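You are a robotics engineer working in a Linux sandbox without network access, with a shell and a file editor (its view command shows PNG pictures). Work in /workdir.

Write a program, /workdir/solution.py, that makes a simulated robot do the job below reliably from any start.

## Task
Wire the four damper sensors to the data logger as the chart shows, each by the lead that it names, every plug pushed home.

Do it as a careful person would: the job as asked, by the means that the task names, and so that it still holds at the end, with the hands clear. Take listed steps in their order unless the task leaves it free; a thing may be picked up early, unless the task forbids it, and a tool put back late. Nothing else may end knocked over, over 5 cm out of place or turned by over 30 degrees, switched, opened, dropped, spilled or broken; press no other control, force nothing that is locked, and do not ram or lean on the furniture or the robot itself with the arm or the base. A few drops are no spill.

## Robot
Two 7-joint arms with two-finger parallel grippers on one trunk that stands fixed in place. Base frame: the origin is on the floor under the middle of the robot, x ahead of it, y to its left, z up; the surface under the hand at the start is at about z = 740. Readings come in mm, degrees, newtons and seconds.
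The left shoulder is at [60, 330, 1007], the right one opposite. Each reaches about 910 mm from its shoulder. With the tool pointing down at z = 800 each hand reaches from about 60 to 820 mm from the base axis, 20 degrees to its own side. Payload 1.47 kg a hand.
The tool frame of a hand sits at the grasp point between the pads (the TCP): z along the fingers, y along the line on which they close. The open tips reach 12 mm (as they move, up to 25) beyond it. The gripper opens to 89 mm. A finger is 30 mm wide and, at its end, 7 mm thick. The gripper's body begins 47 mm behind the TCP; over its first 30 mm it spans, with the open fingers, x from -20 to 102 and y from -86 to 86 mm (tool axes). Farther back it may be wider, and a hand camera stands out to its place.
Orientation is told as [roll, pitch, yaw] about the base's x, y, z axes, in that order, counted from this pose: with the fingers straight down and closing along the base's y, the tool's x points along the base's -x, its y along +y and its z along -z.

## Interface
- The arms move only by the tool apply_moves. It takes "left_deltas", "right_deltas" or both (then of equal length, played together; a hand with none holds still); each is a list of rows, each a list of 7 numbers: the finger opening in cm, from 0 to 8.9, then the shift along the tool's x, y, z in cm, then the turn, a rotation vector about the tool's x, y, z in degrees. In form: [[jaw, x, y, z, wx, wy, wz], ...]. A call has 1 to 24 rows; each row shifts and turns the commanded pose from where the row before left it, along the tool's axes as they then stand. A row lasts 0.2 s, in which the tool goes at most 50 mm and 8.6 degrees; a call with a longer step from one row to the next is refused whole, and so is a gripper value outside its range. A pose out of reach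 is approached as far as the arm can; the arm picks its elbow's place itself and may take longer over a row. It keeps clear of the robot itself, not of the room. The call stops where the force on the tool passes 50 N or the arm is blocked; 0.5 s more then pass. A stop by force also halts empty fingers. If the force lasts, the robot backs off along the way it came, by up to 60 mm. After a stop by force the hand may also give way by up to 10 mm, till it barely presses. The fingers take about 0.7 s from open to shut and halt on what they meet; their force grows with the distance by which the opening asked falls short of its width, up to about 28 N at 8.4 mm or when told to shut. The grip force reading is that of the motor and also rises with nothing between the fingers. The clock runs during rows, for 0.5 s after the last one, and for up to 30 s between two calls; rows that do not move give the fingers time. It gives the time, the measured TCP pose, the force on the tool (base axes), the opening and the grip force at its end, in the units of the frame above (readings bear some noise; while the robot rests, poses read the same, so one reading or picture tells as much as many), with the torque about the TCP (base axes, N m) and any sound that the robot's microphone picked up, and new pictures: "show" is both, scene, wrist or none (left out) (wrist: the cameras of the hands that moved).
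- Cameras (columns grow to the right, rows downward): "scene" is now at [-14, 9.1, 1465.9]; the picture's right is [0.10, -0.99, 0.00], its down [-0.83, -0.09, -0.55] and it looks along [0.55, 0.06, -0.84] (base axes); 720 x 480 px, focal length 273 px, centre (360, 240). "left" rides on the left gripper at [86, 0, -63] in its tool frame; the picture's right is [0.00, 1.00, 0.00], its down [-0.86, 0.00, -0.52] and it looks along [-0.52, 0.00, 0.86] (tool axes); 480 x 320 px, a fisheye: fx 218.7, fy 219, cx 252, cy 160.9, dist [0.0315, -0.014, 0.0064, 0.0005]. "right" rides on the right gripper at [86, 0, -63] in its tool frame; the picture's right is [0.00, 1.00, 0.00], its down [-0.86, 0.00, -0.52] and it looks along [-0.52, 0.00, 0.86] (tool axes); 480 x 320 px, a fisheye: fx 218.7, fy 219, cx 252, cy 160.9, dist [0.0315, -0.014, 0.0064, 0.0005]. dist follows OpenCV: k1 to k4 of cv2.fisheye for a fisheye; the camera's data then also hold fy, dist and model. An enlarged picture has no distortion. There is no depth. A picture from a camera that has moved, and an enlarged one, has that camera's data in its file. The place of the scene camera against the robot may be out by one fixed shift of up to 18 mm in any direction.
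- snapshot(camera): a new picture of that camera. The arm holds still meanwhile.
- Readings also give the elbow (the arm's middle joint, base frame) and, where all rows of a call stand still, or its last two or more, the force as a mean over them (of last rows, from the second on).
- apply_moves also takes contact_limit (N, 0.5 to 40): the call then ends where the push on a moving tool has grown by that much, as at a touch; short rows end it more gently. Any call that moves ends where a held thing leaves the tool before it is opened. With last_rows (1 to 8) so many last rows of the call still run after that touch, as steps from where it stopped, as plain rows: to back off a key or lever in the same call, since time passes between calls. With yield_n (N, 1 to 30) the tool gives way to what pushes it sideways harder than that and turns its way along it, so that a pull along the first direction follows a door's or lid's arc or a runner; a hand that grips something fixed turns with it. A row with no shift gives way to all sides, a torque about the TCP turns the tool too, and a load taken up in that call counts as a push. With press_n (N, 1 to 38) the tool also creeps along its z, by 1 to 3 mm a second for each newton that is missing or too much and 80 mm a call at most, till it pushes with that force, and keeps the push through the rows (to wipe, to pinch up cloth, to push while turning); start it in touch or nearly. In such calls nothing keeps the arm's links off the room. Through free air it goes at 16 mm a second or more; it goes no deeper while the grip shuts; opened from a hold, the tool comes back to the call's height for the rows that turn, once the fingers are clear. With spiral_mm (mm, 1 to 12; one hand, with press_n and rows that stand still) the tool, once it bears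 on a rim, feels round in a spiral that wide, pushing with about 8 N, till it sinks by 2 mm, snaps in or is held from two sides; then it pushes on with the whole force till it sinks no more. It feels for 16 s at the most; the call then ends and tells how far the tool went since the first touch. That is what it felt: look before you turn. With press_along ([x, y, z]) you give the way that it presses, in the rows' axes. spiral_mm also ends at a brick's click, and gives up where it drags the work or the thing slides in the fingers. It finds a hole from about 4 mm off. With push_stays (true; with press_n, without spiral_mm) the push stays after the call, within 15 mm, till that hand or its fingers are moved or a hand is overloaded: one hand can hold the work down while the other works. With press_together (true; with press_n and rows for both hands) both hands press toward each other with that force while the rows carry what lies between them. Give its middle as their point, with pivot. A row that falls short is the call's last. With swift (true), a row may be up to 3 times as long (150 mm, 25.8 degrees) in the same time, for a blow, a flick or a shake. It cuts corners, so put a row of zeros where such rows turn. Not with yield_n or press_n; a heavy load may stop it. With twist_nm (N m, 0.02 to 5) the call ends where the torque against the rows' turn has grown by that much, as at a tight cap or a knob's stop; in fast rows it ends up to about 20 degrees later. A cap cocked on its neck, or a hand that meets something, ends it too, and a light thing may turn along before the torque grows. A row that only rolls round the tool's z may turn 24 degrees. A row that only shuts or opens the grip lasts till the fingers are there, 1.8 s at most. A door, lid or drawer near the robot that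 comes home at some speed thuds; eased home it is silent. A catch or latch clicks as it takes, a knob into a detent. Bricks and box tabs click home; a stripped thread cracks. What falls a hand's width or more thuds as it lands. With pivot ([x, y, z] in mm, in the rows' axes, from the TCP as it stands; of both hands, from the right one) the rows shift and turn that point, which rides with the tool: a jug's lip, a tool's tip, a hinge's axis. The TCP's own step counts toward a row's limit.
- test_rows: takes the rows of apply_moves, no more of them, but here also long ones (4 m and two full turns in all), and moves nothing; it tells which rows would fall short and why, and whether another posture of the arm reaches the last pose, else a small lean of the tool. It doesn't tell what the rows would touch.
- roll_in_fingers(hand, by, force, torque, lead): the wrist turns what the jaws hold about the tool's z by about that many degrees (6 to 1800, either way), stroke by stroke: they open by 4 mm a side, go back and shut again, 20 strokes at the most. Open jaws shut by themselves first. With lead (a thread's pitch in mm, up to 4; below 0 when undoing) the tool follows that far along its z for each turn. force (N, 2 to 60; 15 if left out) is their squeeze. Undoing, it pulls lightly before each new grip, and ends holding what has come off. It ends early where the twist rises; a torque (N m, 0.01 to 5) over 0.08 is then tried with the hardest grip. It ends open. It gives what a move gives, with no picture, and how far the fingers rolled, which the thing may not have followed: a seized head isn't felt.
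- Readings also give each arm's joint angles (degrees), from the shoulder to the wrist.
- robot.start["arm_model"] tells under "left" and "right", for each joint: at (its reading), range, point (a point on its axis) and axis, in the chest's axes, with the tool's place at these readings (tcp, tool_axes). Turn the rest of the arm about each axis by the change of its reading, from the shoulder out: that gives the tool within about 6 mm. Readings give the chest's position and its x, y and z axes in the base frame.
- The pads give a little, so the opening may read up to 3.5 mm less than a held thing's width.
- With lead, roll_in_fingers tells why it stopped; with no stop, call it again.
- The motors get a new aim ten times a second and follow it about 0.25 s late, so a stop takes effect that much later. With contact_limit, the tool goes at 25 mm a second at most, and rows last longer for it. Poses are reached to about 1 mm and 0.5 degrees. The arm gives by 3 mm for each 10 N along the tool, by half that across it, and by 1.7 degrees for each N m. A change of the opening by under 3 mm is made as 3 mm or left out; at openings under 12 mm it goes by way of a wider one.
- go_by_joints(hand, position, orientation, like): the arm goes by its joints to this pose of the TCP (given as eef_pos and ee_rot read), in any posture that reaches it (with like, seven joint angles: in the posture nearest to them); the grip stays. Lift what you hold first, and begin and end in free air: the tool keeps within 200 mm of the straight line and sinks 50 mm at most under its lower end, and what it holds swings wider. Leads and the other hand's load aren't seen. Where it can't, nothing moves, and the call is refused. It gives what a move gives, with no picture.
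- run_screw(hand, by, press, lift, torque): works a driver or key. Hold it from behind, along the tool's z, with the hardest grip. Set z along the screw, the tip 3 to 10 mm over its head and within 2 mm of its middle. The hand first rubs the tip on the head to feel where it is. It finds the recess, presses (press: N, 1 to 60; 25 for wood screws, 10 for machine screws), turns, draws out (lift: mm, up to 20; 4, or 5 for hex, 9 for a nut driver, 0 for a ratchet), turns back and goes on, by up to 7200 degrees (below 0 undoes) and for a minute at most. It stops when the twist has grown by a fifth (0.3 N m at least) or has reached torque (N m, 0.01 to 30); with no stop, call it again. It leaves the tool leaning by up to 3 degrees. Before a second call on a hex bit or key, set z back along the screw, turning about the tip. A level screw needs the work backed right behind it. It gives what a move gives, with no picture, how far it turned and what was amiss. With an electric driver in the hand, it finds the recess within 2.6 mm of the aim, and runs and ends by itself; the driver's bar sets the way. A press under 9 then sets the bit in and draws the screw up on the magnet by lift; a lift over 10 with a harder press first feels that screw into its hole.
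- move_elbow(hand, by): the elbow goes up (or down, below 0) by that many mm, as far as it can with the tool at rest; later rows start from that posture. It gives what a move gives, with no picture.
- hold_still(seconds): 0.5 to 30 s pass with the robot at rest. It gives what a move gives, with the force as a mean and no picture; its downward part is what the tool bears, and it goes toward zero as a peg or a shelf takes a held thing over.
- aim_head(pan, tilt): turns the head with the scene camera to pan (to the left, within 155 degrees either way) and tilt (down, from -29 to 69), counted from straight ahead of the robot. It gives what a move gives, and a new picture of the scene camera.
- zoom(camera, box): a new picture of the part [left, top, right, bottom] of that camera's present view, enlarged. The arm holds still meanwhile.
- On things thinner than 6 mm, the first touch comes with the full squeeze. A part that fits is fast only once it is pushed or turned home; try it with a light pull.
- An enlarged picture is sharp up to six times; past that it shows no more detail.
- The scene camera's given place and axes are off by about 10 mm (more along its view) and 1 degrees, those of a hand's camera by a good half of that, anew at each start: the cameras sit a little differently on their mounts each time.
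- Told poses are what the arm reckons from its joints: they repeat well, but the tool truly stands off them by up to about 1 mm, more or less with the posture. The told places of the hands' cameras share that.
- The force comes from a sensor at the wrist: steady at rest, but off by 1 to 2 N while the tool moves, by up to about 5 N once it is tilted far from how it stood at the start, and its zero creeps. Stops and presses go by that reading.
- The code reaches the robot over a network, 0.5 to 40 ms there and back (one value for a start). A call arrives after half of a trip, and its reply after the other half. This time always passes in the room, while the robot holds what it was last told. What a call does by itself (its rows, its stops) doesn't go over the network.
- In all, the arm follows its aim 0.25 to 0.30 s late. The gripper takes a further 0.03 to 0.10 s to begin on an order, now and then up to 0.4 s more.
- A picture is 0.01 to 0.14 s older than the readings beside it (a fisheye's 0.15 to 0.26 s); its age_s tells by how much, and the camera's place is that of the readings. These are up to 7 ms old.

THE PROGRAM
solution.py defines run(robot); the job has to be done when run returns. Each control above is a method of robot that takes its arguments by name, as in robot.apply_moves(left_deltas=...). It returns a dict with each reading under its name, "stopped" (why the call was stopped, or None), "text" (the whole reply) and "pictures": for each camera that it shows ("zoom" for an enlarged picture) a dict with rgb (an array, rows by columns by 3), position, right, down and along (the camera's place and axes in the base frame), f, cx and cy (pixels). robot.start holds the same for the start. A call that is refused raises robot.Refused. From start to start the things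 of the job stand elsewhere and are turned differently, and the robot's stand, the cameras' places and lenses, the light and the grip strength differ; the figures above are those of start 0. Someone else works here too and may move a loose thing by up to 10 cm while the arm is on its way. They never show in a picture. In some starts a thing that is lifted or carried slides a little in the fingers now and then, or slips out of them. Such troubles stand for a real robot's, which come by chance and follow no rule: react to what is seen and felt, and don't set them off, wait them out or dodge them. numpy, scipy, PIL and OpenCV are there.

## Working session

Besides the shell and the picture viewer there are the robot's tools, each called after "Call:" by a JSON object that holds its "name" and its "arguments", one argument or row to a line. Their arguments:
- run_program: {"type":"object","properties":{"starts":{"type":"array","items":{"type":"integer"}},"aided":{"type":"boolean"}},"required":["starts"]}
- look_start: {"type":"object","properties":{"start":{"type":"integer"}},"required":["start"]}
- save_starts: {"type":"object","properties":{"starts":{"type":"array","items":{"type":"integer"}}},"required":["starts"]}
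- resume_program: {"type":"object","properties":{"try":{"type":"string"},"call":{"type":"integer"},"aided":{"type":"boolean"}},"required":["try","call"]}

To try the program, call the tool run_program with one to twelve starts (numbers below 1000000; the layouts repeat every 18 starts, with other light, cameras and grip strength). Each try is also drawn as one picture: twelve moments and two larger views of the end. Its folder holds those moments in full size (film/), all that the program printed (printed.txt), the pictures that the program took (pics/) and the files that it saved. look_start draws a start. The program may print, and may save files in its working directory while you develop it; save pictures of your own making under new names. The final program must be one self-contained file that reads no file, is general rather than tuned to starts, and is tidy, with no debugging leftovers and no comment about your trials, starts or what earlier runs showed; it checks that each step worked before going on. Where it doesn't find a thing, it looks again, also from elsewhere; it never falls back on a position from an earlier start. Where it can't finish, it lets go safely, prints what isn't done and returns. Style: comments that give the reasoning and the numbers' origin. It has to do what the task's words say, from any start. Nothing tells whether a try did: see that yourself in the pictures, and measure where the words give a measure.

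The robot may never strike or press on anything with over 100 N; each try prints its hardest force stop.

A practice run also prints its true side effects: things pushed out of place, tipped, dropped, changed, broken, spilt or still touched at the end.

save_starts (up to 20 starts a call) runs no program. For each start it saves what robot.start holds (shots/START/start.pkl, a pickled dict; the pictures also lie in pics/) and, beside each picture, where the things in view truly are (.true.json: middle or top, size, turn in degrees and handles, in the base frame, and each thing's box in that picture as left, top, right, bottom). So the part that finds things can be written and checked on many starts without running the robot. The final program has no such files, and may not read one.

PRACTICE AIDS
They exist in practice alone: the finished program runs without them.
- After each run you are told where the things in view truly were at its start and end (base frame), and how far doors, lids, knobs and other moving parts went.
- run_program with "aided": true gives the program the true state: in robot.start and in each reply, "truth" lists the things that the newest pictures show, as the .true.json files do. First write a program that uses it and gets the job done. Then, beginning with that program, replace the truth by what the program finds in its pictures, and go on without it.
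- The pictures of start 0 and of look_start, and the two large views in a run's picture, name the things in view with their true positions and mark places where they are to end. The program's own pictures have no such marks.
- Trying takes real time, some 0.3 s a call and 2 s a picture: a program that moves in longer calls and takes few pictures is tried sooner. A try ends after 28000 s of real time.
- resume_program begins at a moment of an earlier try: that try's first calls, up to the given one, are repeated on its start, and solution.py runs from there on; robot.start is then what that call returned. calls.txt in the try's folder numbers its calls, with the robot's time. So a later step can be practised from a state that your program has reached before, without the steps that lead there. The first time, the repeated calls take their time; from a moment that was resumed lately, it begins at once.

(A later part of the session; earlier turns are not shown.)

View /workdir/v/sheet0.png

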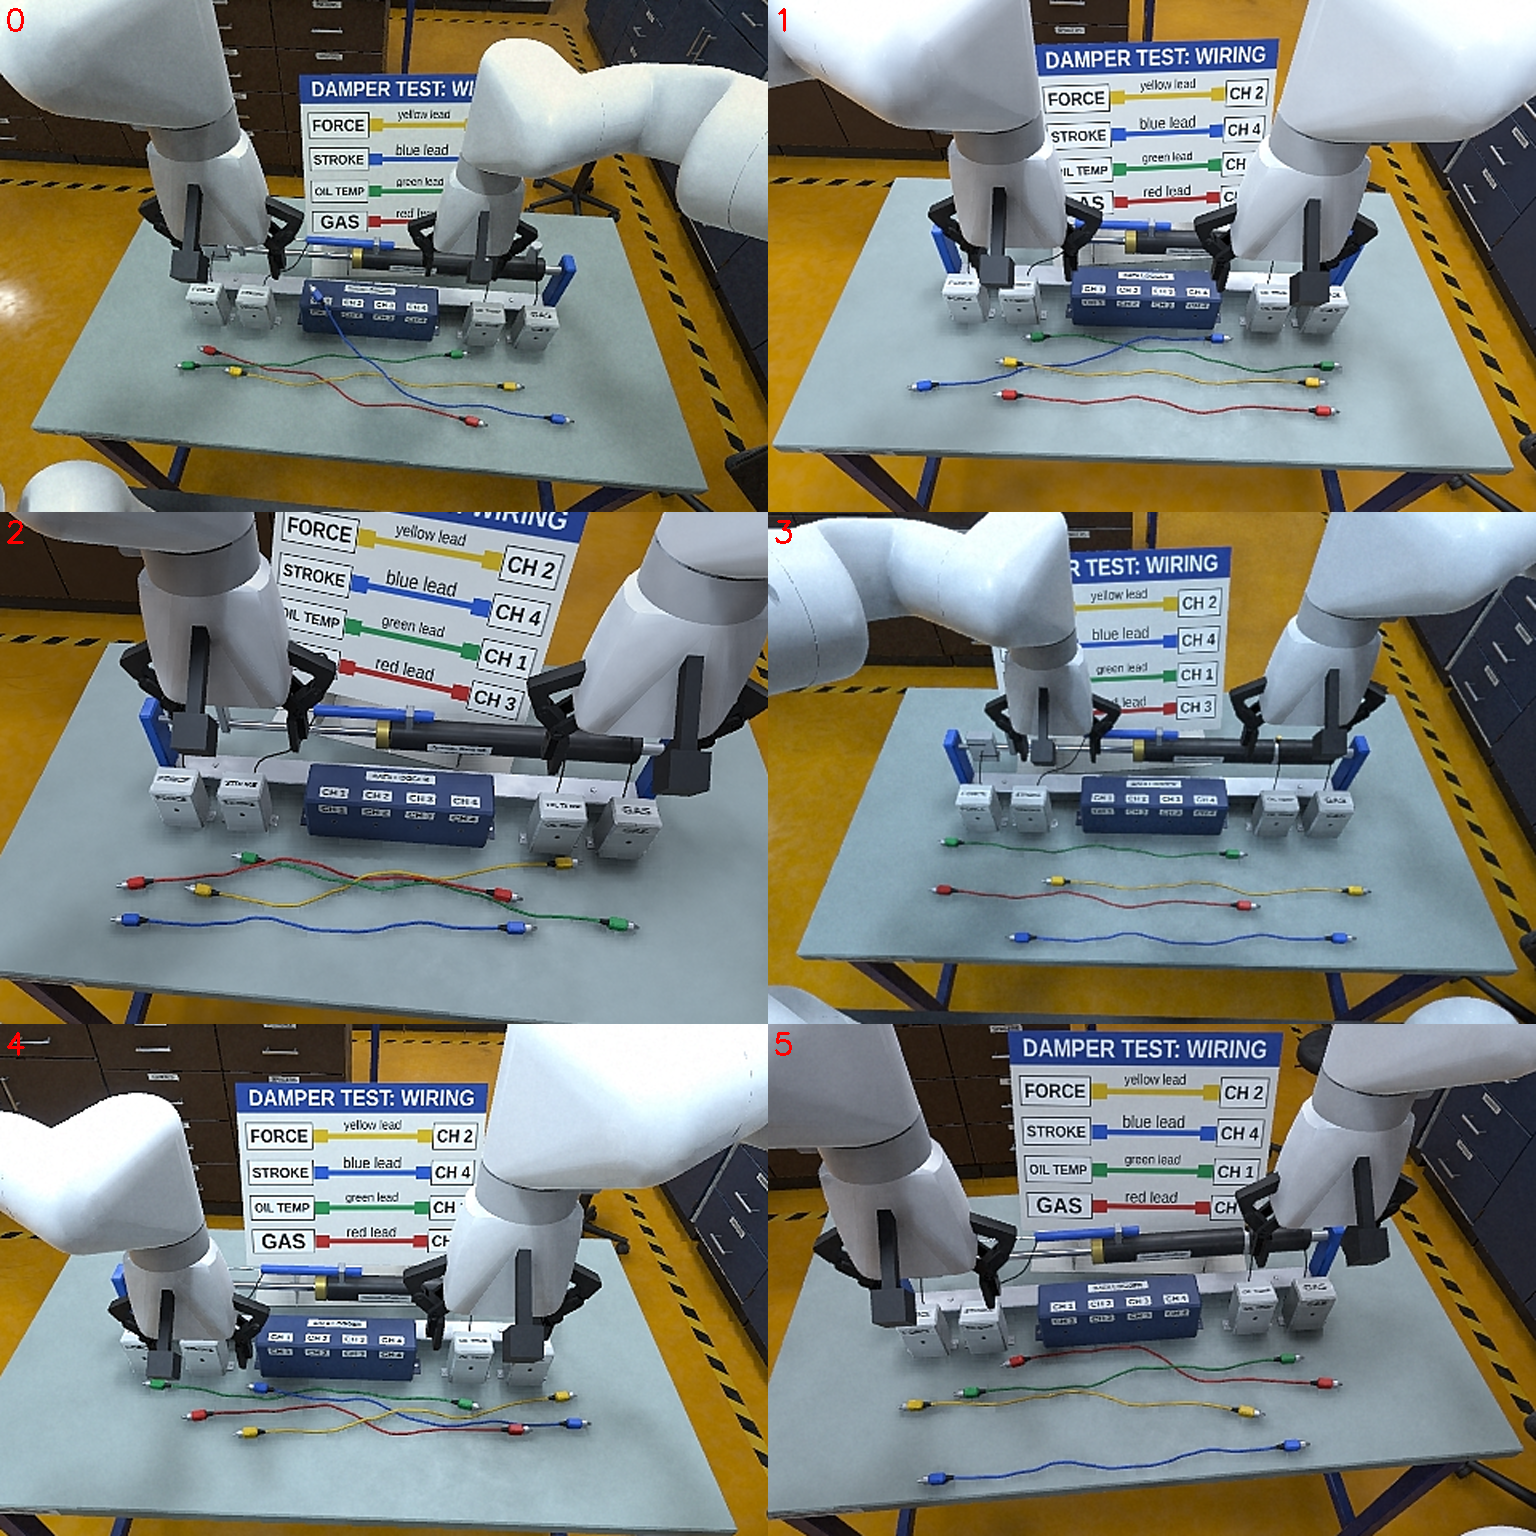

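View /workdir/v/sheet1.png

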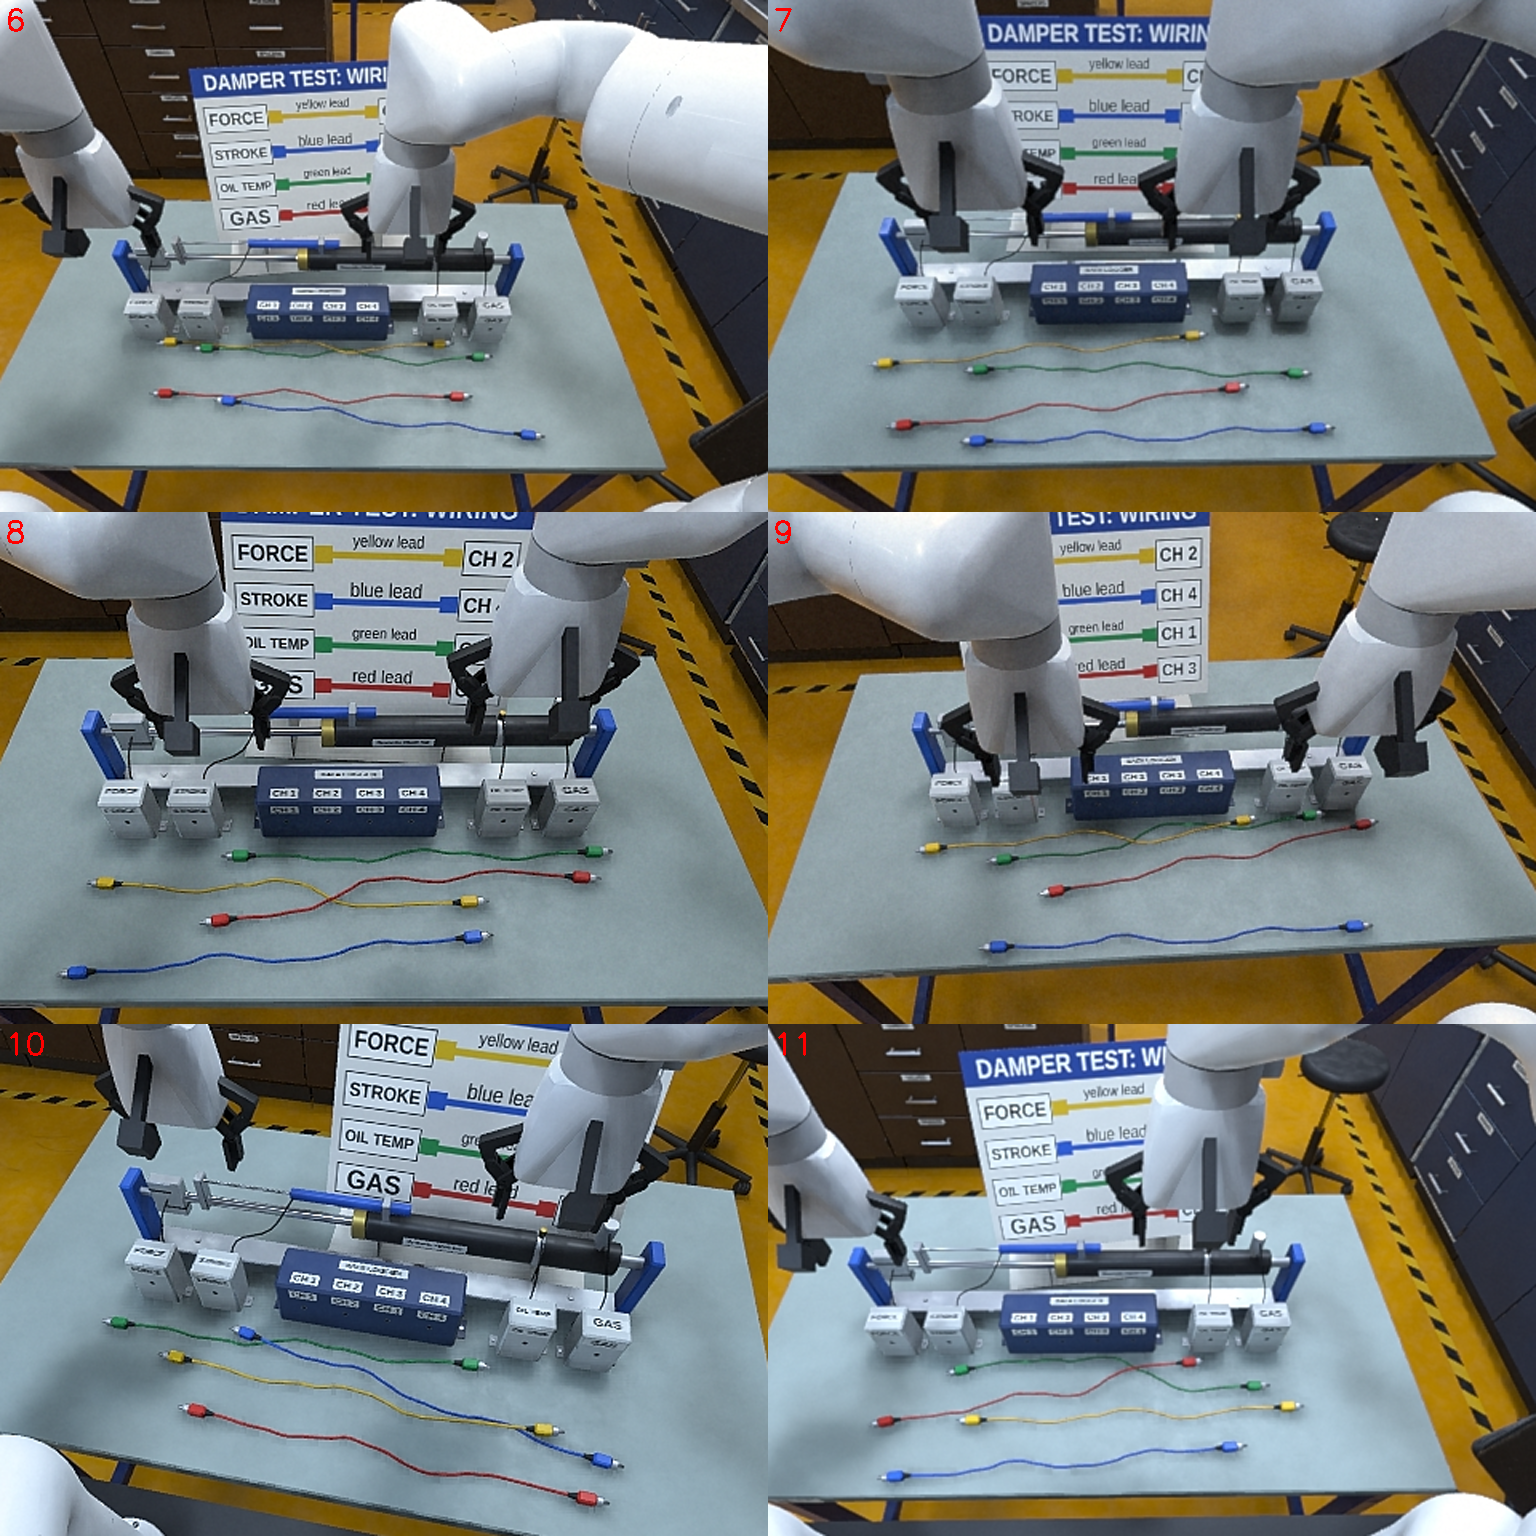

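View /workdir/v/sheet2.png

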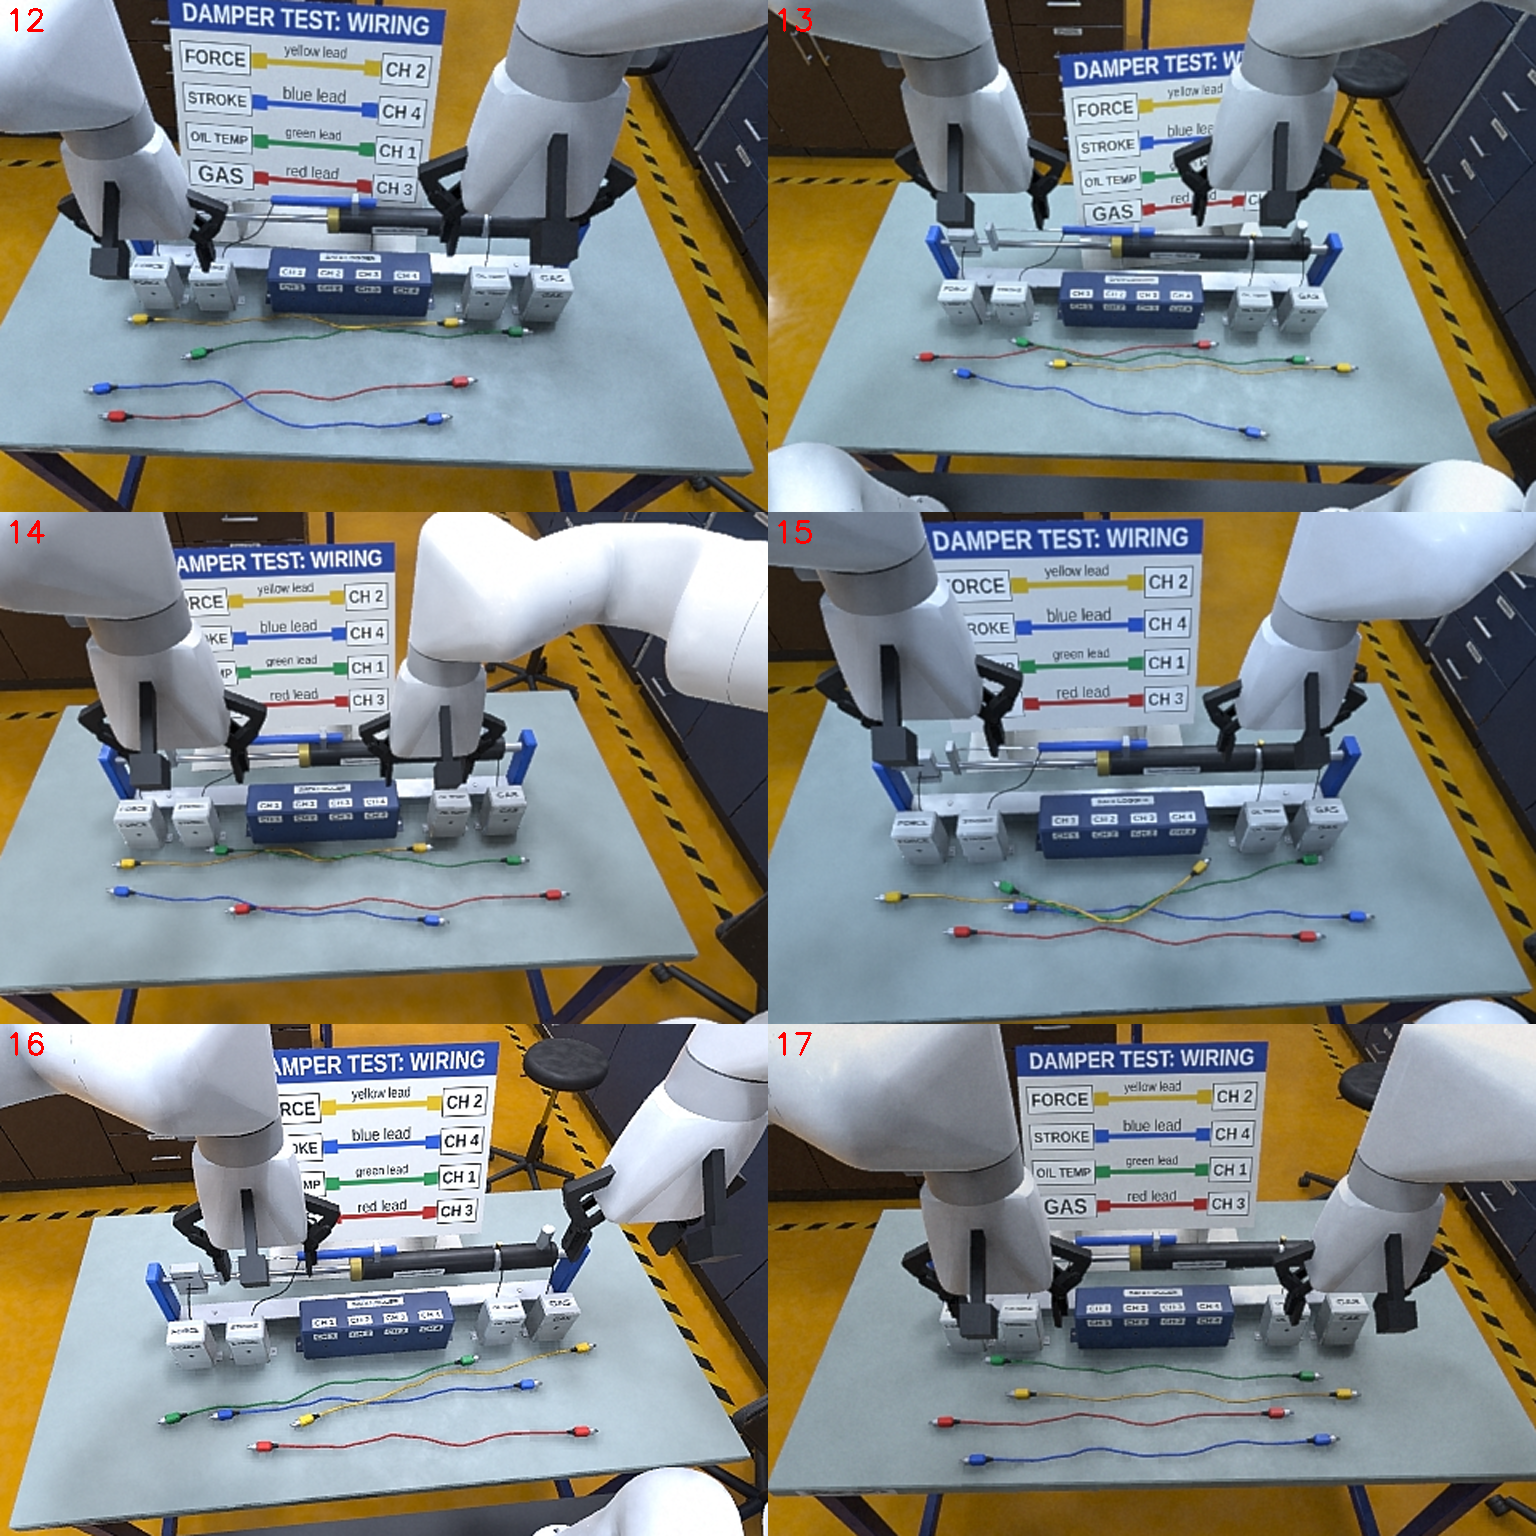

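```bash
cd /workdir; cat > lib0.py <<'EOF'
import numpy as np, cv2, pickle
from scipy.spatial.transform import Rotation as Rot
R0=np.diag([-1.,1.,-1.])
def rot(rpy): return Rot.from_euler('xyz',rpy,degrees=True).as_matrix()@R0
def rpy(R): return Rot.from_matrix(R@R0).as_euler('xyz',degrees=True)
class Bot:
    def __init__(s,robot):
        s.r=robot; s.last=robot.start; s.jaw={'left':8.9,'right':8.9}; s.n=0; s.log=[]
    def pose(s,h): return np.array(s.last[h+'_eef_pos'],float), rot(s.last[h+'_ee_rot'])
    def call(s,name,**k):
        o=getattr(s.r,name)(**k)
        if 'left_eef_pos' in o: s.last=o
        if o.get('stopped'): print('STOP',name,o['stopped'])
        return o
    def rows(s,h,p,R,step=40,turn=8,n=None,start=None):
        p0,Ra=start or s.pose(h)
        rv=Rot.from_matrix(Ra.T@R).as_rotvec()
        n=n or max(1,int(np.ceil(max(np.linalg.norm(p-p0)/step,np.degrees(np.linalg.norm(rv))/turn))))
        out=[];Rc=Ra
        for i in range(n):
            out.append([s.jaw[h]]+list(Rc.T@(p-p0)/n/10)+list(np.degrees(rv)/n))
            Rc=Rc@Rot.from_rotvec(rv/n).as_matrix()
        return [[float(x) for x in r] for r in out]
    def go(s,h,p,R,step=40,turn=8,**k):
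        rows=s.rows(h,np.array(p,float),R,step,turn)
        for i in range(0,len(rows),24):
            o=s.call('apply_moves',**{h+'_deltas':rows[i:i+24]},**k)
            if o.get('stopped'): break
        q,Q=s.pose(h)
        print(h,'want',np.round(p,1),np.round(rpy(R),1),'got',q,s.last[h+'_ee_rot'],'J',s.last[h+'_joint angles'],'F',s.last[h+'_contact_force'],'t',s.last['time_s'])
        return o
    def grip(s,h,w,n=1):
        s.jaw[h]=w
        o=s.call('apply_moves',**{h+'_deltas':[[w,0,0,0,0,0,0]]*n})
        print(h,'grip',w,o[h+'_gripper_width'],o[h+'_finger_force'])
        return o
    def save(s,pic,name,extra=None):
        s.n+=1
        cv2.imwrite(f'{s.n:03d}_{name}.png',pic['rgb'][...,::-1])
        pickle.dump((pic,{k:v for k,v in s.last.items() if k!='pictures'},extra),open(f'{s.n:03d}_{name}.pkl','wb'))
    def snap(s,c,name=None):
        o=s.call('snapshot',camera=c); p=o['pictures'][c]; s.save(p,name or c,o.get('truth')); return p
    def zoom(s,c,box,name=None):
        o=s.call('zoom',camera=c,box=[int(b) for b in box]); p=o['pictures']['zoom']; s.save(p,name or c+'z',o.get('truth')); return p
def project(pic,P):
    d=np.atleast_2d(np.array(P,float))-pic['position']
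    x,y,z=d@pic['right'],d@pic['down'],d@pic['along']
    if pic.get('model')=='fisheye':
        r=np.hypot(x,y)+1e-9; t=np.arctan2(r,z); k=pic['dist']
        td=t*(1+k[0]*t**2+k[1]*t**4+k[2]*t**6+k[3]*t**8)
        return np.c_[pic['cx']+pic['f']*td*x/r,pic['cy']+pic['fy']*td*y/r]
    return np.c_[pic['cx']+pic['f']*x/z,pic['cy']+pic.get('fy',pic['f'])*y/z]
EOF
cat lib0.py > solution.py; cat >> solution.py <<'EOF'
def run(robot):
    b=Bot(robot)
    print(robot.start.get('truth'))
    b.go('left',[250,420,1050],rot([0,0,45]))
    b.go('right',[250,-420,1050],rot([0,0,-45]))
    p=b.snap('scene')
    z=b.zoom('scene',[200,150,560,330]); print({k:(v.shape if k=='rgb' else v) for k,v in z.items()})
    z=b.zoom('scene',[320,170,440,230]); print({k:(v.shape if k=='rgb' else v) for k,v in z.items()})
    z=b.zoom('scene',[230,170,330,230]); print({k:(v.shape if k=='rgb' else v) for k,v in z.items()})
    z=b.zoom('scene',[300,30,470,170])
    b.go('left',[500,60,860],rot([0,0,0]))
    b.snap('left')
    z=b.zoom('left',[130,60,370,220]); print({k:(v.shape if k=='rgb' else v) for k,v in z.items()})
    b.go('left',[520,280,830],rot([0,0,0]))
    b.snap('left')
    z=b.zoom('left',[130,60,370,220])
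    b.go('left',[420,200,830],rot([0,0,90]))
    b.go('left',[403,182,800],rot([0,0,90]))
    b.snap('left')
    z=b.zoom('left',[190,60,310,160])
EOF
```

```text
(no output)
```

Call:
{"name": "run_program", "arguments": {
  "starts": [1],
  "aided": true
}}

```text
start 1: the program ran to its end; ended at 14 s after 17 calls; force stops 0; side effects: none; picture: runs/003_start1/film.png
truly, at the start (base frame, mm): yellow lead middle [454.0, -79.0, 743.0]; yellow plug middle [469.0, 190.0, 748.0], turned -96.0 degrees; yellow plug middle [446.0, -350.0, 747.0], turned -21.0 degrees; blue lead middle [483.0, 70.0, 744.0]; blue plug middle [415.0, 331.0, 747.0], turned -50.0 degrees; blue plug middle [537.0, -191.0, 747.0], turned -98.0 degrees; green lead middle [503.0, -117.0, 743.0]; green plug middle [527.0, 149.0, 747.0], turned -97.0 degrees; green plug middle [483.0, -384.0, 747.0], turned -87.0 degrees; red lead middle [397.0, -87.0, 743.0]; red plug middle [403.0, 182.0, 747.0], turned -87.0 degrees; red plug middle [391.0, -357.0, 747.0], turned -92.0 degrees
truly, at the end (base frame, mm): yellow lead middle [454.0, -79.0, 743.0]; yellow plug middle [469.0, 190.0, 748.0], turned -96.0 degrees; yellow plug middle [446.0, -350.0, 747.0], turned -21.0 degrees; blue lead middle [483.0, 70.0, 744.0]; blue plug middle [415.0, 331.0, 747.0], turned -50.0 degrees; blue plug middle [537.0, -191.0, 747.0], turned -98.0 degrees; green lead middle [503.0, -117.0, 743.0]; green plug middle [527.0, 149.0, 747.0], turned -97.0 degrees; green plug middle [483.0, -384.0, 747.0], turned -87.0 degrees; red lead middle [397.0, -87.0, 743.0]; red plug middle [403.0, 182.0, 747.0], turned -87.0 degrees; red plug middle [391.0, -357.0, 747.0], turned -92.0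 degrees
], 'yaw': -87.0, 'tilt': 90, 'foot_top_z': [740.0, 755.0]}, {'name': 'red lead', 'centre': [397.0, -87.0, 743.0], 'corners': [[391.0, -332.0, 747.0], [391.0, -332.0, 747.0], [402.0, 158.0, 747.0], [402.0, 158.0, 747.0]], 'top_z': 747.0}, {'name': 'red plug', 'centre': [403.0, 182.0, 747.0], 'size': [15.0, 15.0, 54.0], 'yaw': -87.0, 'tilt': 90, 'foot_top_z': [740.0, 755.0]}, {'name': 'red plug', 'centre': [391.0, -357.0, 747.0], 'size': [15.0, 15.0, 54.0], 'yaw': -92.0, 'tilt': 90, 'foot_top_z': [740.0, 755.0]}]
left want [ 250  420 1050] [ 0.  0. 45.] got [ 249.8  419.5 1049.3] [-0.2, -0.2, 45.0] J [21.3, -64.0, -24.7, 143.4, -22.3, 97.4, -128.3] F [0.1, -0.4, 0.2] t 2.3
right want [ 250 -420 1050] [  0.   0. -45.] got [ 249.  -419.5 1050.1] [0.3, 0.0, -45.1] J [31.4, -68.4, -28.3, 142.5, -26.6, 101.7, -120.7] F [-0.1, 0.3, -0.1] t 4.5
{'position': array([ -10.2,    2.5, 1469.3]), 'right': array([ 2.530e-02, -9.997e-01,  1.000e-04]), 'down': array([-0.814 , -0.0207, -0.5804]), 'along': array([ 0.5803,  0.0147, -0.8143]), 'f': 609.3, 'cx': 320.0, 'cy': 240.0, 'age_s': 0.112, 'rgb': (480, 720, 3)}
{'position': array([ -10.3,    2.4, 1469.3]), 'right': array([ 0.0253, -0.9997,  0.    ]), 'down': array([-0.814 , -0.0206, -0.5805]), 'along': array([ 0.5803,  0.0147, -0.8143]), 'f': 1827.9, 'cx': 240.0, 'cy': 480.0, 'age_s': 0.118, 'rgb': (480, 720, 3)}
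{'position': array([ -10.3,    2.3, 1469.3]), 'right': array([ 2.530e-02, -9.997e-01, -1.000e-04]), 'down': array([-0.814 , -0.0206, -0.5805]), 'along': array([ 0.5803,  0.0148, -0.8143]), 'f': 2193.5, 'cx': 936.0, 'cy': 528.0, 'age_s': 0.125, 'rgb': (480, 720, 3)}
left want [500  60 860] [0. 0. 0.] got [500.2  59.6 860.9] [-0.1, 0.3, 0.2] J [53.1, 17.5, -23.1, 114.7, 9.2, 49.7, -154.8] F [-0.1, 0.4, 0.0] t 7.9
{'position': array([414.4,  59.9, 923.1]), 'right': array([-0.0039,  1.    , -0.0025]), 'down': array([0.8583, 0.0047, 0.5131]), 'along': array([ 5.131e-01, -2.000e-04, -8.583e-01]), 'f': 366.6, 'cx': 244.8, 'cy': 284.7, 'age_s': 0.257, 'rgb': (480, 480, 3)}
left want [520 280 830] [0. 0. 0.] got [520.7 280.1 830. ] [-0.2, -0.2, 0.1] J [13.2, 10.4, -7.1, 129.0, 2.2, 40.4, -175.4] F [0.0, -0.1, 0.0] t 9.8
left want [420 200 830] [ 0.  0. 90.] got [419.3 199.7 829.2] [-0.1, -0.1, 89.7] J [23.3, -2.9, -3.3, 145.8, -0.5, 37.0, -69.9] F [0.3, -0.4, 0.1] t 12.9
left want [403 182 800] [ 0.  0. 90.] got [403.5 182.5 800.2] [0.2, -0.1, 90.2] J [24.8, 0.5, -1.5, 148.3, -0.1, 31.5, -66.5] F [-0.3, -0.4, 0.0] t 13.6
```

```bash
cd /workdir; ls -R runs/003_start1; cat runs/003_start1/calls.txt
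```

```text
runs/003_start1:
001_scene.pkl
001_scene.png
002_scenez.pkl
002_scenez.png
003_scenez.pkl
003_scenez.png
004_scenez.pkl
004_scenez.png
005_scenez.pkl
005_scenez.png
006_left.pkl
006_left.png
007_leftz.pkl
007_leftz.png
008_left.pkl
008_left.png
009_leftz.pkl
009_leftz.png
010_left.pkl
010_left.png
011_leftz.pkl
011_leftz.png
calls.txt
film
film.png
pics
printed.txt
solution.py

runs/003_start1/film:
00_0s.png
01_0s.png
02_4s.png
03_4s.png
04_4s.png
05_4s.png
06_10s.png
07_10s.png
08_10s.png
09_10s.png
10_14s.png
11_14s.png

runs/003_start1/pics:
000_left.json
000_left.png
000_right.json
000_right.png
000_scene.json
000_scene.png
003_scene.json
003_scene.png
004_zoom.json
004_zoom.png
005_zoom.json
005_zoom.png
006_zoom.json
006_zoom.png
007_zoom.json
007_zoom.png
009_left.json
009_left.png
010_zoom.json
010_zoom.png
013_left.json
013_left.png
014_zoom.json
014_zoom.png
017_left.json
017_left.png
018_zoom.json
018_zoom.png
1 2.3 s apply_moves
2 4.5 s apply_moves
3 4.5 s snapshot
4 4.5 s zoom
5 4.5 s zoom
6 4.6 s zoom
7 4.6 s zoom
8 7.9 s apply_moves
9 7.9 s snapshot
10 8.0 s zoom
11 9.8 s apply_moves
12 9.9 s snapshot
13 9.9 s zoom
14 12.9 s apply_moves
15 13.6 s apply_moves
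16 13.7 s snapshot
17 13.7 s zoom
```

```bash
cd /workdir/runs/003_start1; python3 -c "
import cv2,numpy as np
I=lambda n:cv2.imread(n)
cv2.imwrite('../../v/a.png',np.vstack([np.hstack([I('002_scenez.png'),I('003_scenez.png')]),np.hstack([I('004_scenez.png'),cv2.resize(I('005_scenez.png'),(720,480))])]))
for n in ['007_leftz','009_leftz','011_leftz','005_scenez']: print(I(n+'.png').shape)
a=np.hstack([I(n+'.png') for n in ['006_left','008_left','010_left']])
b=np.hstack([I(n+'.png') for n in ['007_leftz','009_leftz','011_leftz']])
cv2.imwrite('../../v/b.png',np.vstack([a,b]))
"; cat pics/018_zoom.json
```

```text
(480, 480, 3)
(480, 480, 3)
(480, 480, 3)
(480, 720, 3)
{"position": [403.8, 96.5, 861.4], "right": [-1.0, -0.0034, 0.0039], "down": [-0.0009, 0.8542, 0.5199], "along": [-0.0051, 0.5199, -0.8542], "f": 796.8, "cx": 248.3, "cy": 443.3, "age_s": 0.244}
```

View /workdir/v/a.png

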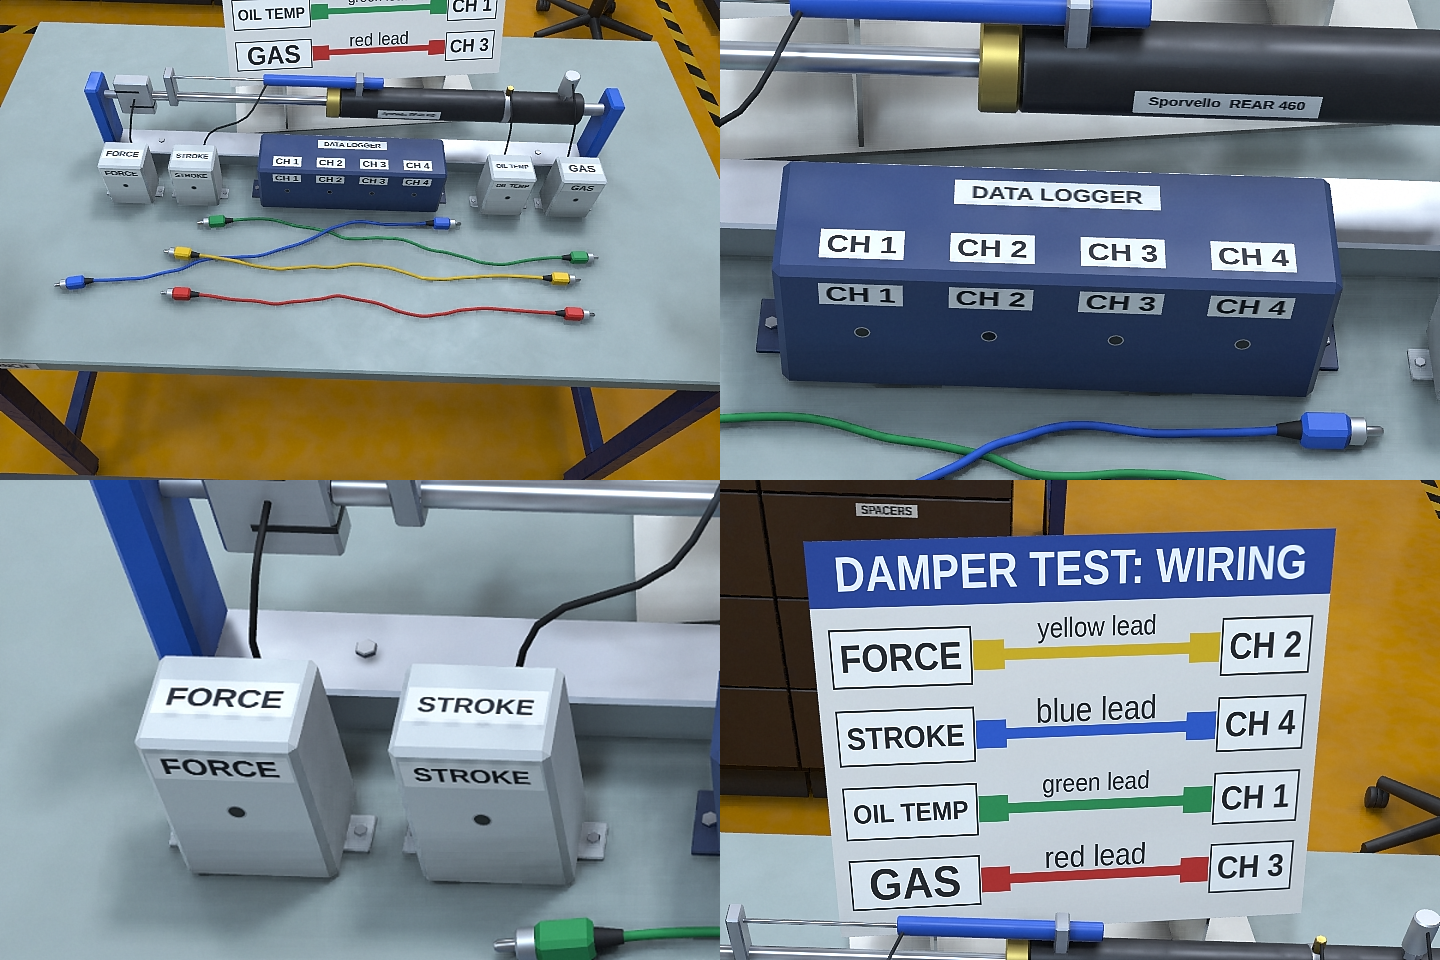

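View /workdir/v/b.png

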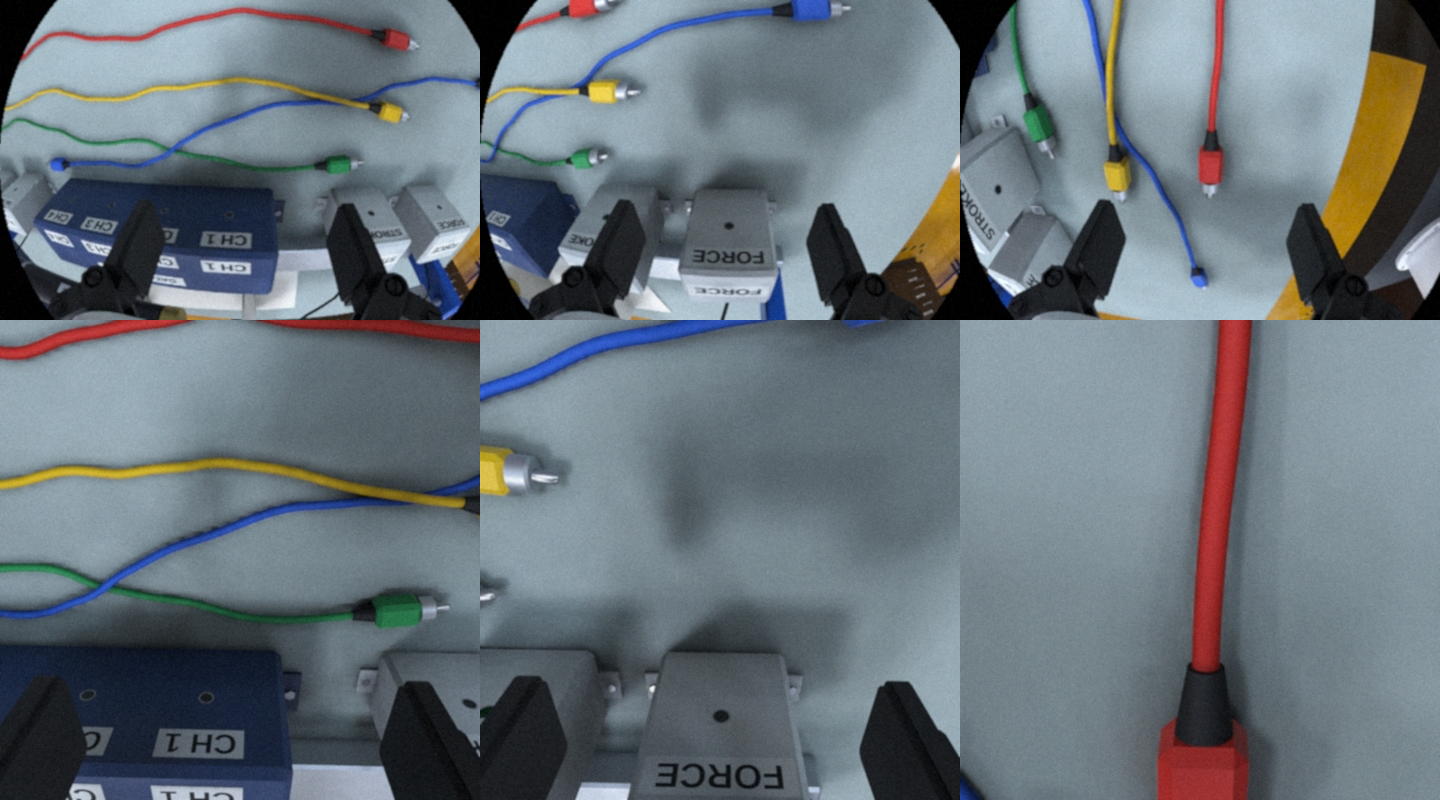

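```bash
cd /workdir; cat lib0.py > solution.py; cat >> solution.py <<'EOF'
def zoom_at(b,c,pic,P,half,name=None):
    u,v=project(pic,P)[0]
    hh=half if c!='scene' else half*2/3
    return b.zoom(c,[u-half,v-hh,u+half,v+hh],name)
def run(robot):
    b=Bot(robot)
    b.go('right',[250,-420,1050],rot([0,0,-45]))
    b.go('left',[420,100,1050],rot([0,35,0]))
    for w in (8.9,4.0,2.8,1.5,0):
        b.grip('left',w)
        p=b.snap('scene')
        zoom_at(b,'scene',p,[440,100,1085],85,f'grip{w}')
        b.snap('left')
    b.grip('left',2.8)
    b.go('left',[403,182,850],rot([0,0,90]))
    for pos,o in (([403,182,800],[0,0,90]),([403,250,790],[0,0,90]),([440,182,790],[0,0,0]),([470,190,790],[0,0,0])):
        b.go('left',pos,rot(o))
        p=b.snap('left')
        zoom_at(b,'left',p,[403,182,747],70,'plug')
    b.go('left',[330,250,800],rot([0,0,90]))
    b.go('left',[330,250,775],rot([0,0,90]))
    o=b.go('left',[330,250,750],rot([0,0,90]),step=2,contact_limit=3)
    print(o['text'])
    b.go('left',[330,250,900],rot([0,0,90]))
    b.go('left',[480,250,900],rot([0,0,0]))
    for y,yaw in ((330,0),(380,0),(430,0),(430,-10)):
        b.go('left',[480,y,900],rot([0,0,yaw]))
    b.go('left',[600,430,950],rot([0,0,-10]))
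    o=b.call('test_rows',left_deltas=b.rows('left',np.array([480,430,810]),rot([0,0,-30]),n=4))
    print(o['text'])
    for by in (60,-60,-60,-60):
        o=b.call('move_elbow',hand='left',by=by); print(o['left_joint angles'],o['left_elbow'],o['left_ee_rot'])
EOF
```

```text
(no output)
```

Call:
{"name": "run_program", "arguments": {
  "starts": [1]
}}

```text
start 1: the program ran to its end; ended at 38 s after 51 calls; force stops 0; side effects: none; picture: runs/004_start1/film.png
truly, at the start (base frame, mm): yellow lead middle [454.0, -79.0, 743.0]; yellow plug middle [469.0, 190.0, 748.0], turned -96.0 degrees; yellow plug middle [446.0, -350.0, 747.0], turned -21.0 degrees; blue lead middle [483.0, 70.0, 744.0]; blue plug middle [415.0, 331.0, 747.0], turned -50.0 degrees; blue plug middle [537.0, -191.0, 747.0], turned -98.0 degrees; green lead middle [503.0, -117.0, 743.0]; green plug middle [527.0, 149.0, 747.0], turned -97.0 degrees; green plug middle [483.0, -384.0, 747.0], turned -87.0 degrees; red lead middle [397.0, -87.0, 743.0]; red plug middle [403.0, 182.0, 747.0], turned -87.0 degrees; red plug middle [391.0, -357.0, 747.0], turned -92.0 degrees
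truly, at the end (base frame, mm): yellow lead middle [454.0, -79.0, 743.0]; yellow plug middle [469.0, 190.0, 748.0], turned -96.0 degrees; yellow plug middle [446.0, -350.0, 747.0], turned -21.0 degrees; blue lead middle [483.0, 70.0, 744.0]; blue plug middle [415.0, 331.0, 747.0], turned -50.0 degrees; blue plug middle [537.0, -191.0, 747.0], turned -98.0 degrees; green lead middle [503.0, -117.0, 743.0]; green plug middle [527.0, 149.0, 747.0], turned -97.0 degrees; green plug middle [483.0, -384.0, 747.0], turned -87.0 degrees; red lead middle [397.0, -87.0, 743.0]; red plug middle [403.0, 182.0, 747.0], turned -87.0 degrees; red plug middle [391.0, -357.0, 747.0], turned -92.0 degrees
1, -8.1, -17.4, 166.9, -6.6, 21.2, -68.8] F [-0.3, 0.7, 1.5] t 24.3
time_s: 24.3
left_eef_pos: [330.0, 249.8, 764.9]
left_ee_rot: [0.2, 0.0, 90.1]
left_contact_force: [-0.3, 0.7, 1.5]
left_ft_torque: [0.02, -0.04, 0.01]
left_gripper_width: 28.0
left_finger_force: 0.1
left_joint angles: [32.1, -8.1, -17.4, 166.9, -6.6, 21.2, -68.8]
left_elbow: [75.2, 338.9, 1304.0]
right_eef_pos: [249.0, -420.2, 1049.9]
right_ee_rot: [0.1, 0.0, -44.8]
right_contact_force: [0.0, 0.1, 0.0]
right_ft_torque: [-0.02, 0.01, -0.01]
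right_gripper_width: 88.8
right_finger_force: 0.0
right_joint angles: [31.4, -68.2, -28.3, 142.4, -26.7, 101.8, -120.9]
right_elbow: [-145.1, -483.9, 1159.2]
left joints allow a turn about the tool's z of: [150.0, -250.0]
chest position: [0.2, 0.0, 1007.1]
chest axes: [[1.0, 0.0, 0.0], [0.0, 1.0, 0.0], [0.0, 0.0, 1.0]]
head pan, tilt: [1.5, 54.5]
stopped in row 7 (left hand): the force on the tool changed by as much as was asked; the commanded pose now lies on the row's line, as far along as the tool got
left want [330 250 900] [ 0.  0. 90.] got [329.1 249.2 900. ] [-0.1, 0.0, 89.6] J [29.7, -34.8, -12.9, 158.8, -8.9, 55.6, -66.3] F [-0.2, -0.1, -0.2] t 25.9
left want [480 250 900] [0. 0. 0.] got [480.8 250.3 899.4] [0.2, 0.1, -0.4] J [45.8, -3.4, -34.7, 131.9, -2.8, 51.1, -167.5] F [-0.1, 0.0, -0.1] t 28.9
left want [480 330 900] [0. 0. 0.] got [479.1 329.8 900.5] [0.0, 0.0, 0.3] J [40.0, -6.1, -39.5, 133.7, -4.9, 51.1, -175.9] F [-0.2, -0.2, 0.1] t 29.8
left want [480 380 900] [0. 0. 0.] got [480.6 379.7 900.8] [-0.1, 0.0, 0.2] J [65.9, -12.2, -70.8, 132.6, -14.5, 52.4, -175.3] F [0.0, -0.5, 0.1] t 30.7
left want [480 430 900] [0. 0. 0.] got [479.5 429.3 899.4] [0.0, 0.0, -0.1] J [72.1, -19.5, -81.9, 130.5, -23.8, 54.8, -175.2] F [-0.1, -0.6, 0.2] t 31.7
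left want [480 430 900] [  0.   0. -10.] got [479.9 430.4 899.9] [-0.1, -0.1, -9.9] J [76.5, -32.0, -83.1, 129.1, -36.9, 60.8, -175.4] F [-0.4, -0.1, -0.2] t 32.6
left want [600 430 950] [  0.   0. -10.] got [600.1 429.6 950.2] [0.2, 0.2, -9.9] J [110.6, -43.7, -100.1, 96.6, -44.1, 78.5, -172.0] F [-0.2, -0.6, 0.1] t 34.0
every row is in reach
[112.0, -38.7, -104.9, 97.3, -39.0, 75.2, -174.9] [179.9, 491.1, 1227.0] [0.2, 0.1, -9.8]
[109.3, -57.3, -88.6, 95.4, -57.5, 88.2, -165.7] [190.9, 545.0, 1166.0] [0.2, -0.1, -10.3]
[111.5, -71.6, -77.6, 94.1, -70.6, 100.4, -160.9] [207.9, 566.8, 1109.9] [0.1, -0.1, -10.3]
[116.0, -84.9, -66.4, 93.4, -83.1, 113.1, -158.4] [230.0, 569.9, 1054.1] [0.1, 0.0, -10.3]
```

```bash
cd /workdir/runs/004_start1; head -30 printed.txt; ls *.png; python3 -c "
import cv2,numpy as np,glob
I=lambda n:cv2.imread(n)
g=sorted(glob.glob('*grip*.png'))
l=sorted(glob.glob('*_left.png'))
ims=[I(n) for n in g]+[np.zeros((480,720,3),np.uint8)]
ims[-1][:320,:480]=I(l[3])
cv2.imwrite('../../v/a.png',np.vstack([np.hstack(ims[i:i+2]) for i in (0,2,4)]))
g=sorted(glob.glob('*plug*.png'))
ims=[I(n) for n in g]
cv2.imwrite('../../v/b.png',cv2.resize(np.vstack([np.hstack(ims[i:i+2]) for i in (0,2)]),None,fx=1.4,fy=1.4,interpolation=cv2.INTER_CUBIC))
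"
```

```text
right want [ 250 -420 1050] [  0.   0. -45.] got [ 248.8 -420.6 1049.5] [0.1, -0.1, -44.9] J [31.4, -68.3, -28.3, 142.5, -26.8, 101.8, -120.9] F [0.1, -0.1, 0.1] t 2.2
left want [ 420  100 1050] [ 0. 35.  0.] got [ 419.2   99.7 1050.1] [-0.3, 35.0, -0.4] J [41.4, 18.1, -21.7, 82.2, 18.9, 113.9, -159.0] F [0.9, 0.5, 1.1] t 3.7
left grip 8.9 88.8 0.0
left grip 4.0 40.4 0.1
left grip 2.8 28.4 0.1
left grip 1.5 15.2 0.0
left grip 0 0.0 20.9
left grip 2.8 28.0 0.0
left want [403 182 850] [ 0.  0. 90.] got [402.8 182.1 850.3] [0.1, -0.1, 90.3] J [40.0, -7.7, -16.8, 146.3, -3.4, 41.3, -63.8] F [0.1, 0.2, 0.0] t 12.9
left want [403 182 800] [ 0.  0. 90.] got [403.2 182.5 800.6] [0.2, -0.1, 90.1] J [40.1, 0.3, -16.9, 148.3, 0.2, 31.6, -66.7] F [0.2, -0.4, 0.1] t 13.8
left want [403 250 790] [ 0.  0. 90.] got [402.5 249.8 789.1] [-0.4, 0.0, 89.9] J [34.5, -1.6, -21.5, 153.4, -1.4, 27.7, -76.0] F [-0.1, -0.2, 0.3] t 14.9
left want [440 182 790] [0. 0. 0.] got [440.1 182.3 790.9] [-0.1, 0.4, -0.3] J [40.0, 7.7, -18.4, 141.4, 5.1, 31.6, -162.9] F [-0.1, 0.3, 0.0] t 17.9
left want [470 190 790] [0. 0. 0.] got [470.4 190.4 789.9] [-0.1, -0.1, 0.2] J [37.5, 11.8, -18.3, 136.4, 7.1, 32.5, -166.2] F [0.0, -0.4, -0.2] t 18.7
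left want [330 250 800] [ 0.  0. 90.] got [329.5 249.5 800.1] [-0.3, 0.0, 90.2] J [30.3, -17.7, -15.9, 166.6, -9.7, 30.5, -66.3] F [0.0, 0.1, -0.1] t 21.7
left want [330 250 775] [ 0.  0. 90.] got [331.  250.7 775.7] [0.3, 0.0, 90.1] J [31.5, -10.9, -17.2, 166.6, -7.7, 24.3, -68.3] F [0.3, 0.2, 0.1] t 22.4
STOP apply_moves stopped in row 7 (left hand): the force on the tool changed by as much as was asked; the commanded pose now lies on the row's line, as far along as the tool got
left want [330 250 750] [ 0.  0. 90.] got [330.  249.8 764.9] [0.2, 0.0, 90.1] J [32.1, -8.1, -17.4, 166.9, -6.6, 21.2, -68.8] F [-0.3, 0.7, 1.5] t 24.3
time_s: 24.3
left_eef_pos: [330.0, 249.8, 764.9]
left_ee_rot: [0.2, 0.0, 90.1]
left_contact_force: [-0.3, 0.7, 1.5]
left_ft_torque: [0.02, -0.04, 0.01]
left_gripper_width: 28.0
left_finger_force: 0.1
left_joint angles: [32.1, -8.1, -17.4, 166.9, -6.6, 21.2, -68.8]
left_elbow: [75.2, 338.9, 1304.0]
right_eef_pos: [249.0, -420.2, 1049.9]
right_ee_rot: [0.1, 0.0, -44.8]
right_contact_force: [0.0, 0.1, 0.0]
right_ft_torque: [-0.02, 0.01, -0.01]
001_scene.png
002_grip8.9.png
003_left.png
004_scene.png
005_grip4.0.png
006_left.png
007_scene.png
008_grip2.8.png
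009_left.png
010_scene.png
011_grip1.5.png
012_left.png
013_scene.png
014_grip0.png
015_left.png
016_left.png
017_plug.png
018_left.png
019_plug.png
020_left.png
021_plug.png
022_left.png
023_plug.png
film.png
```

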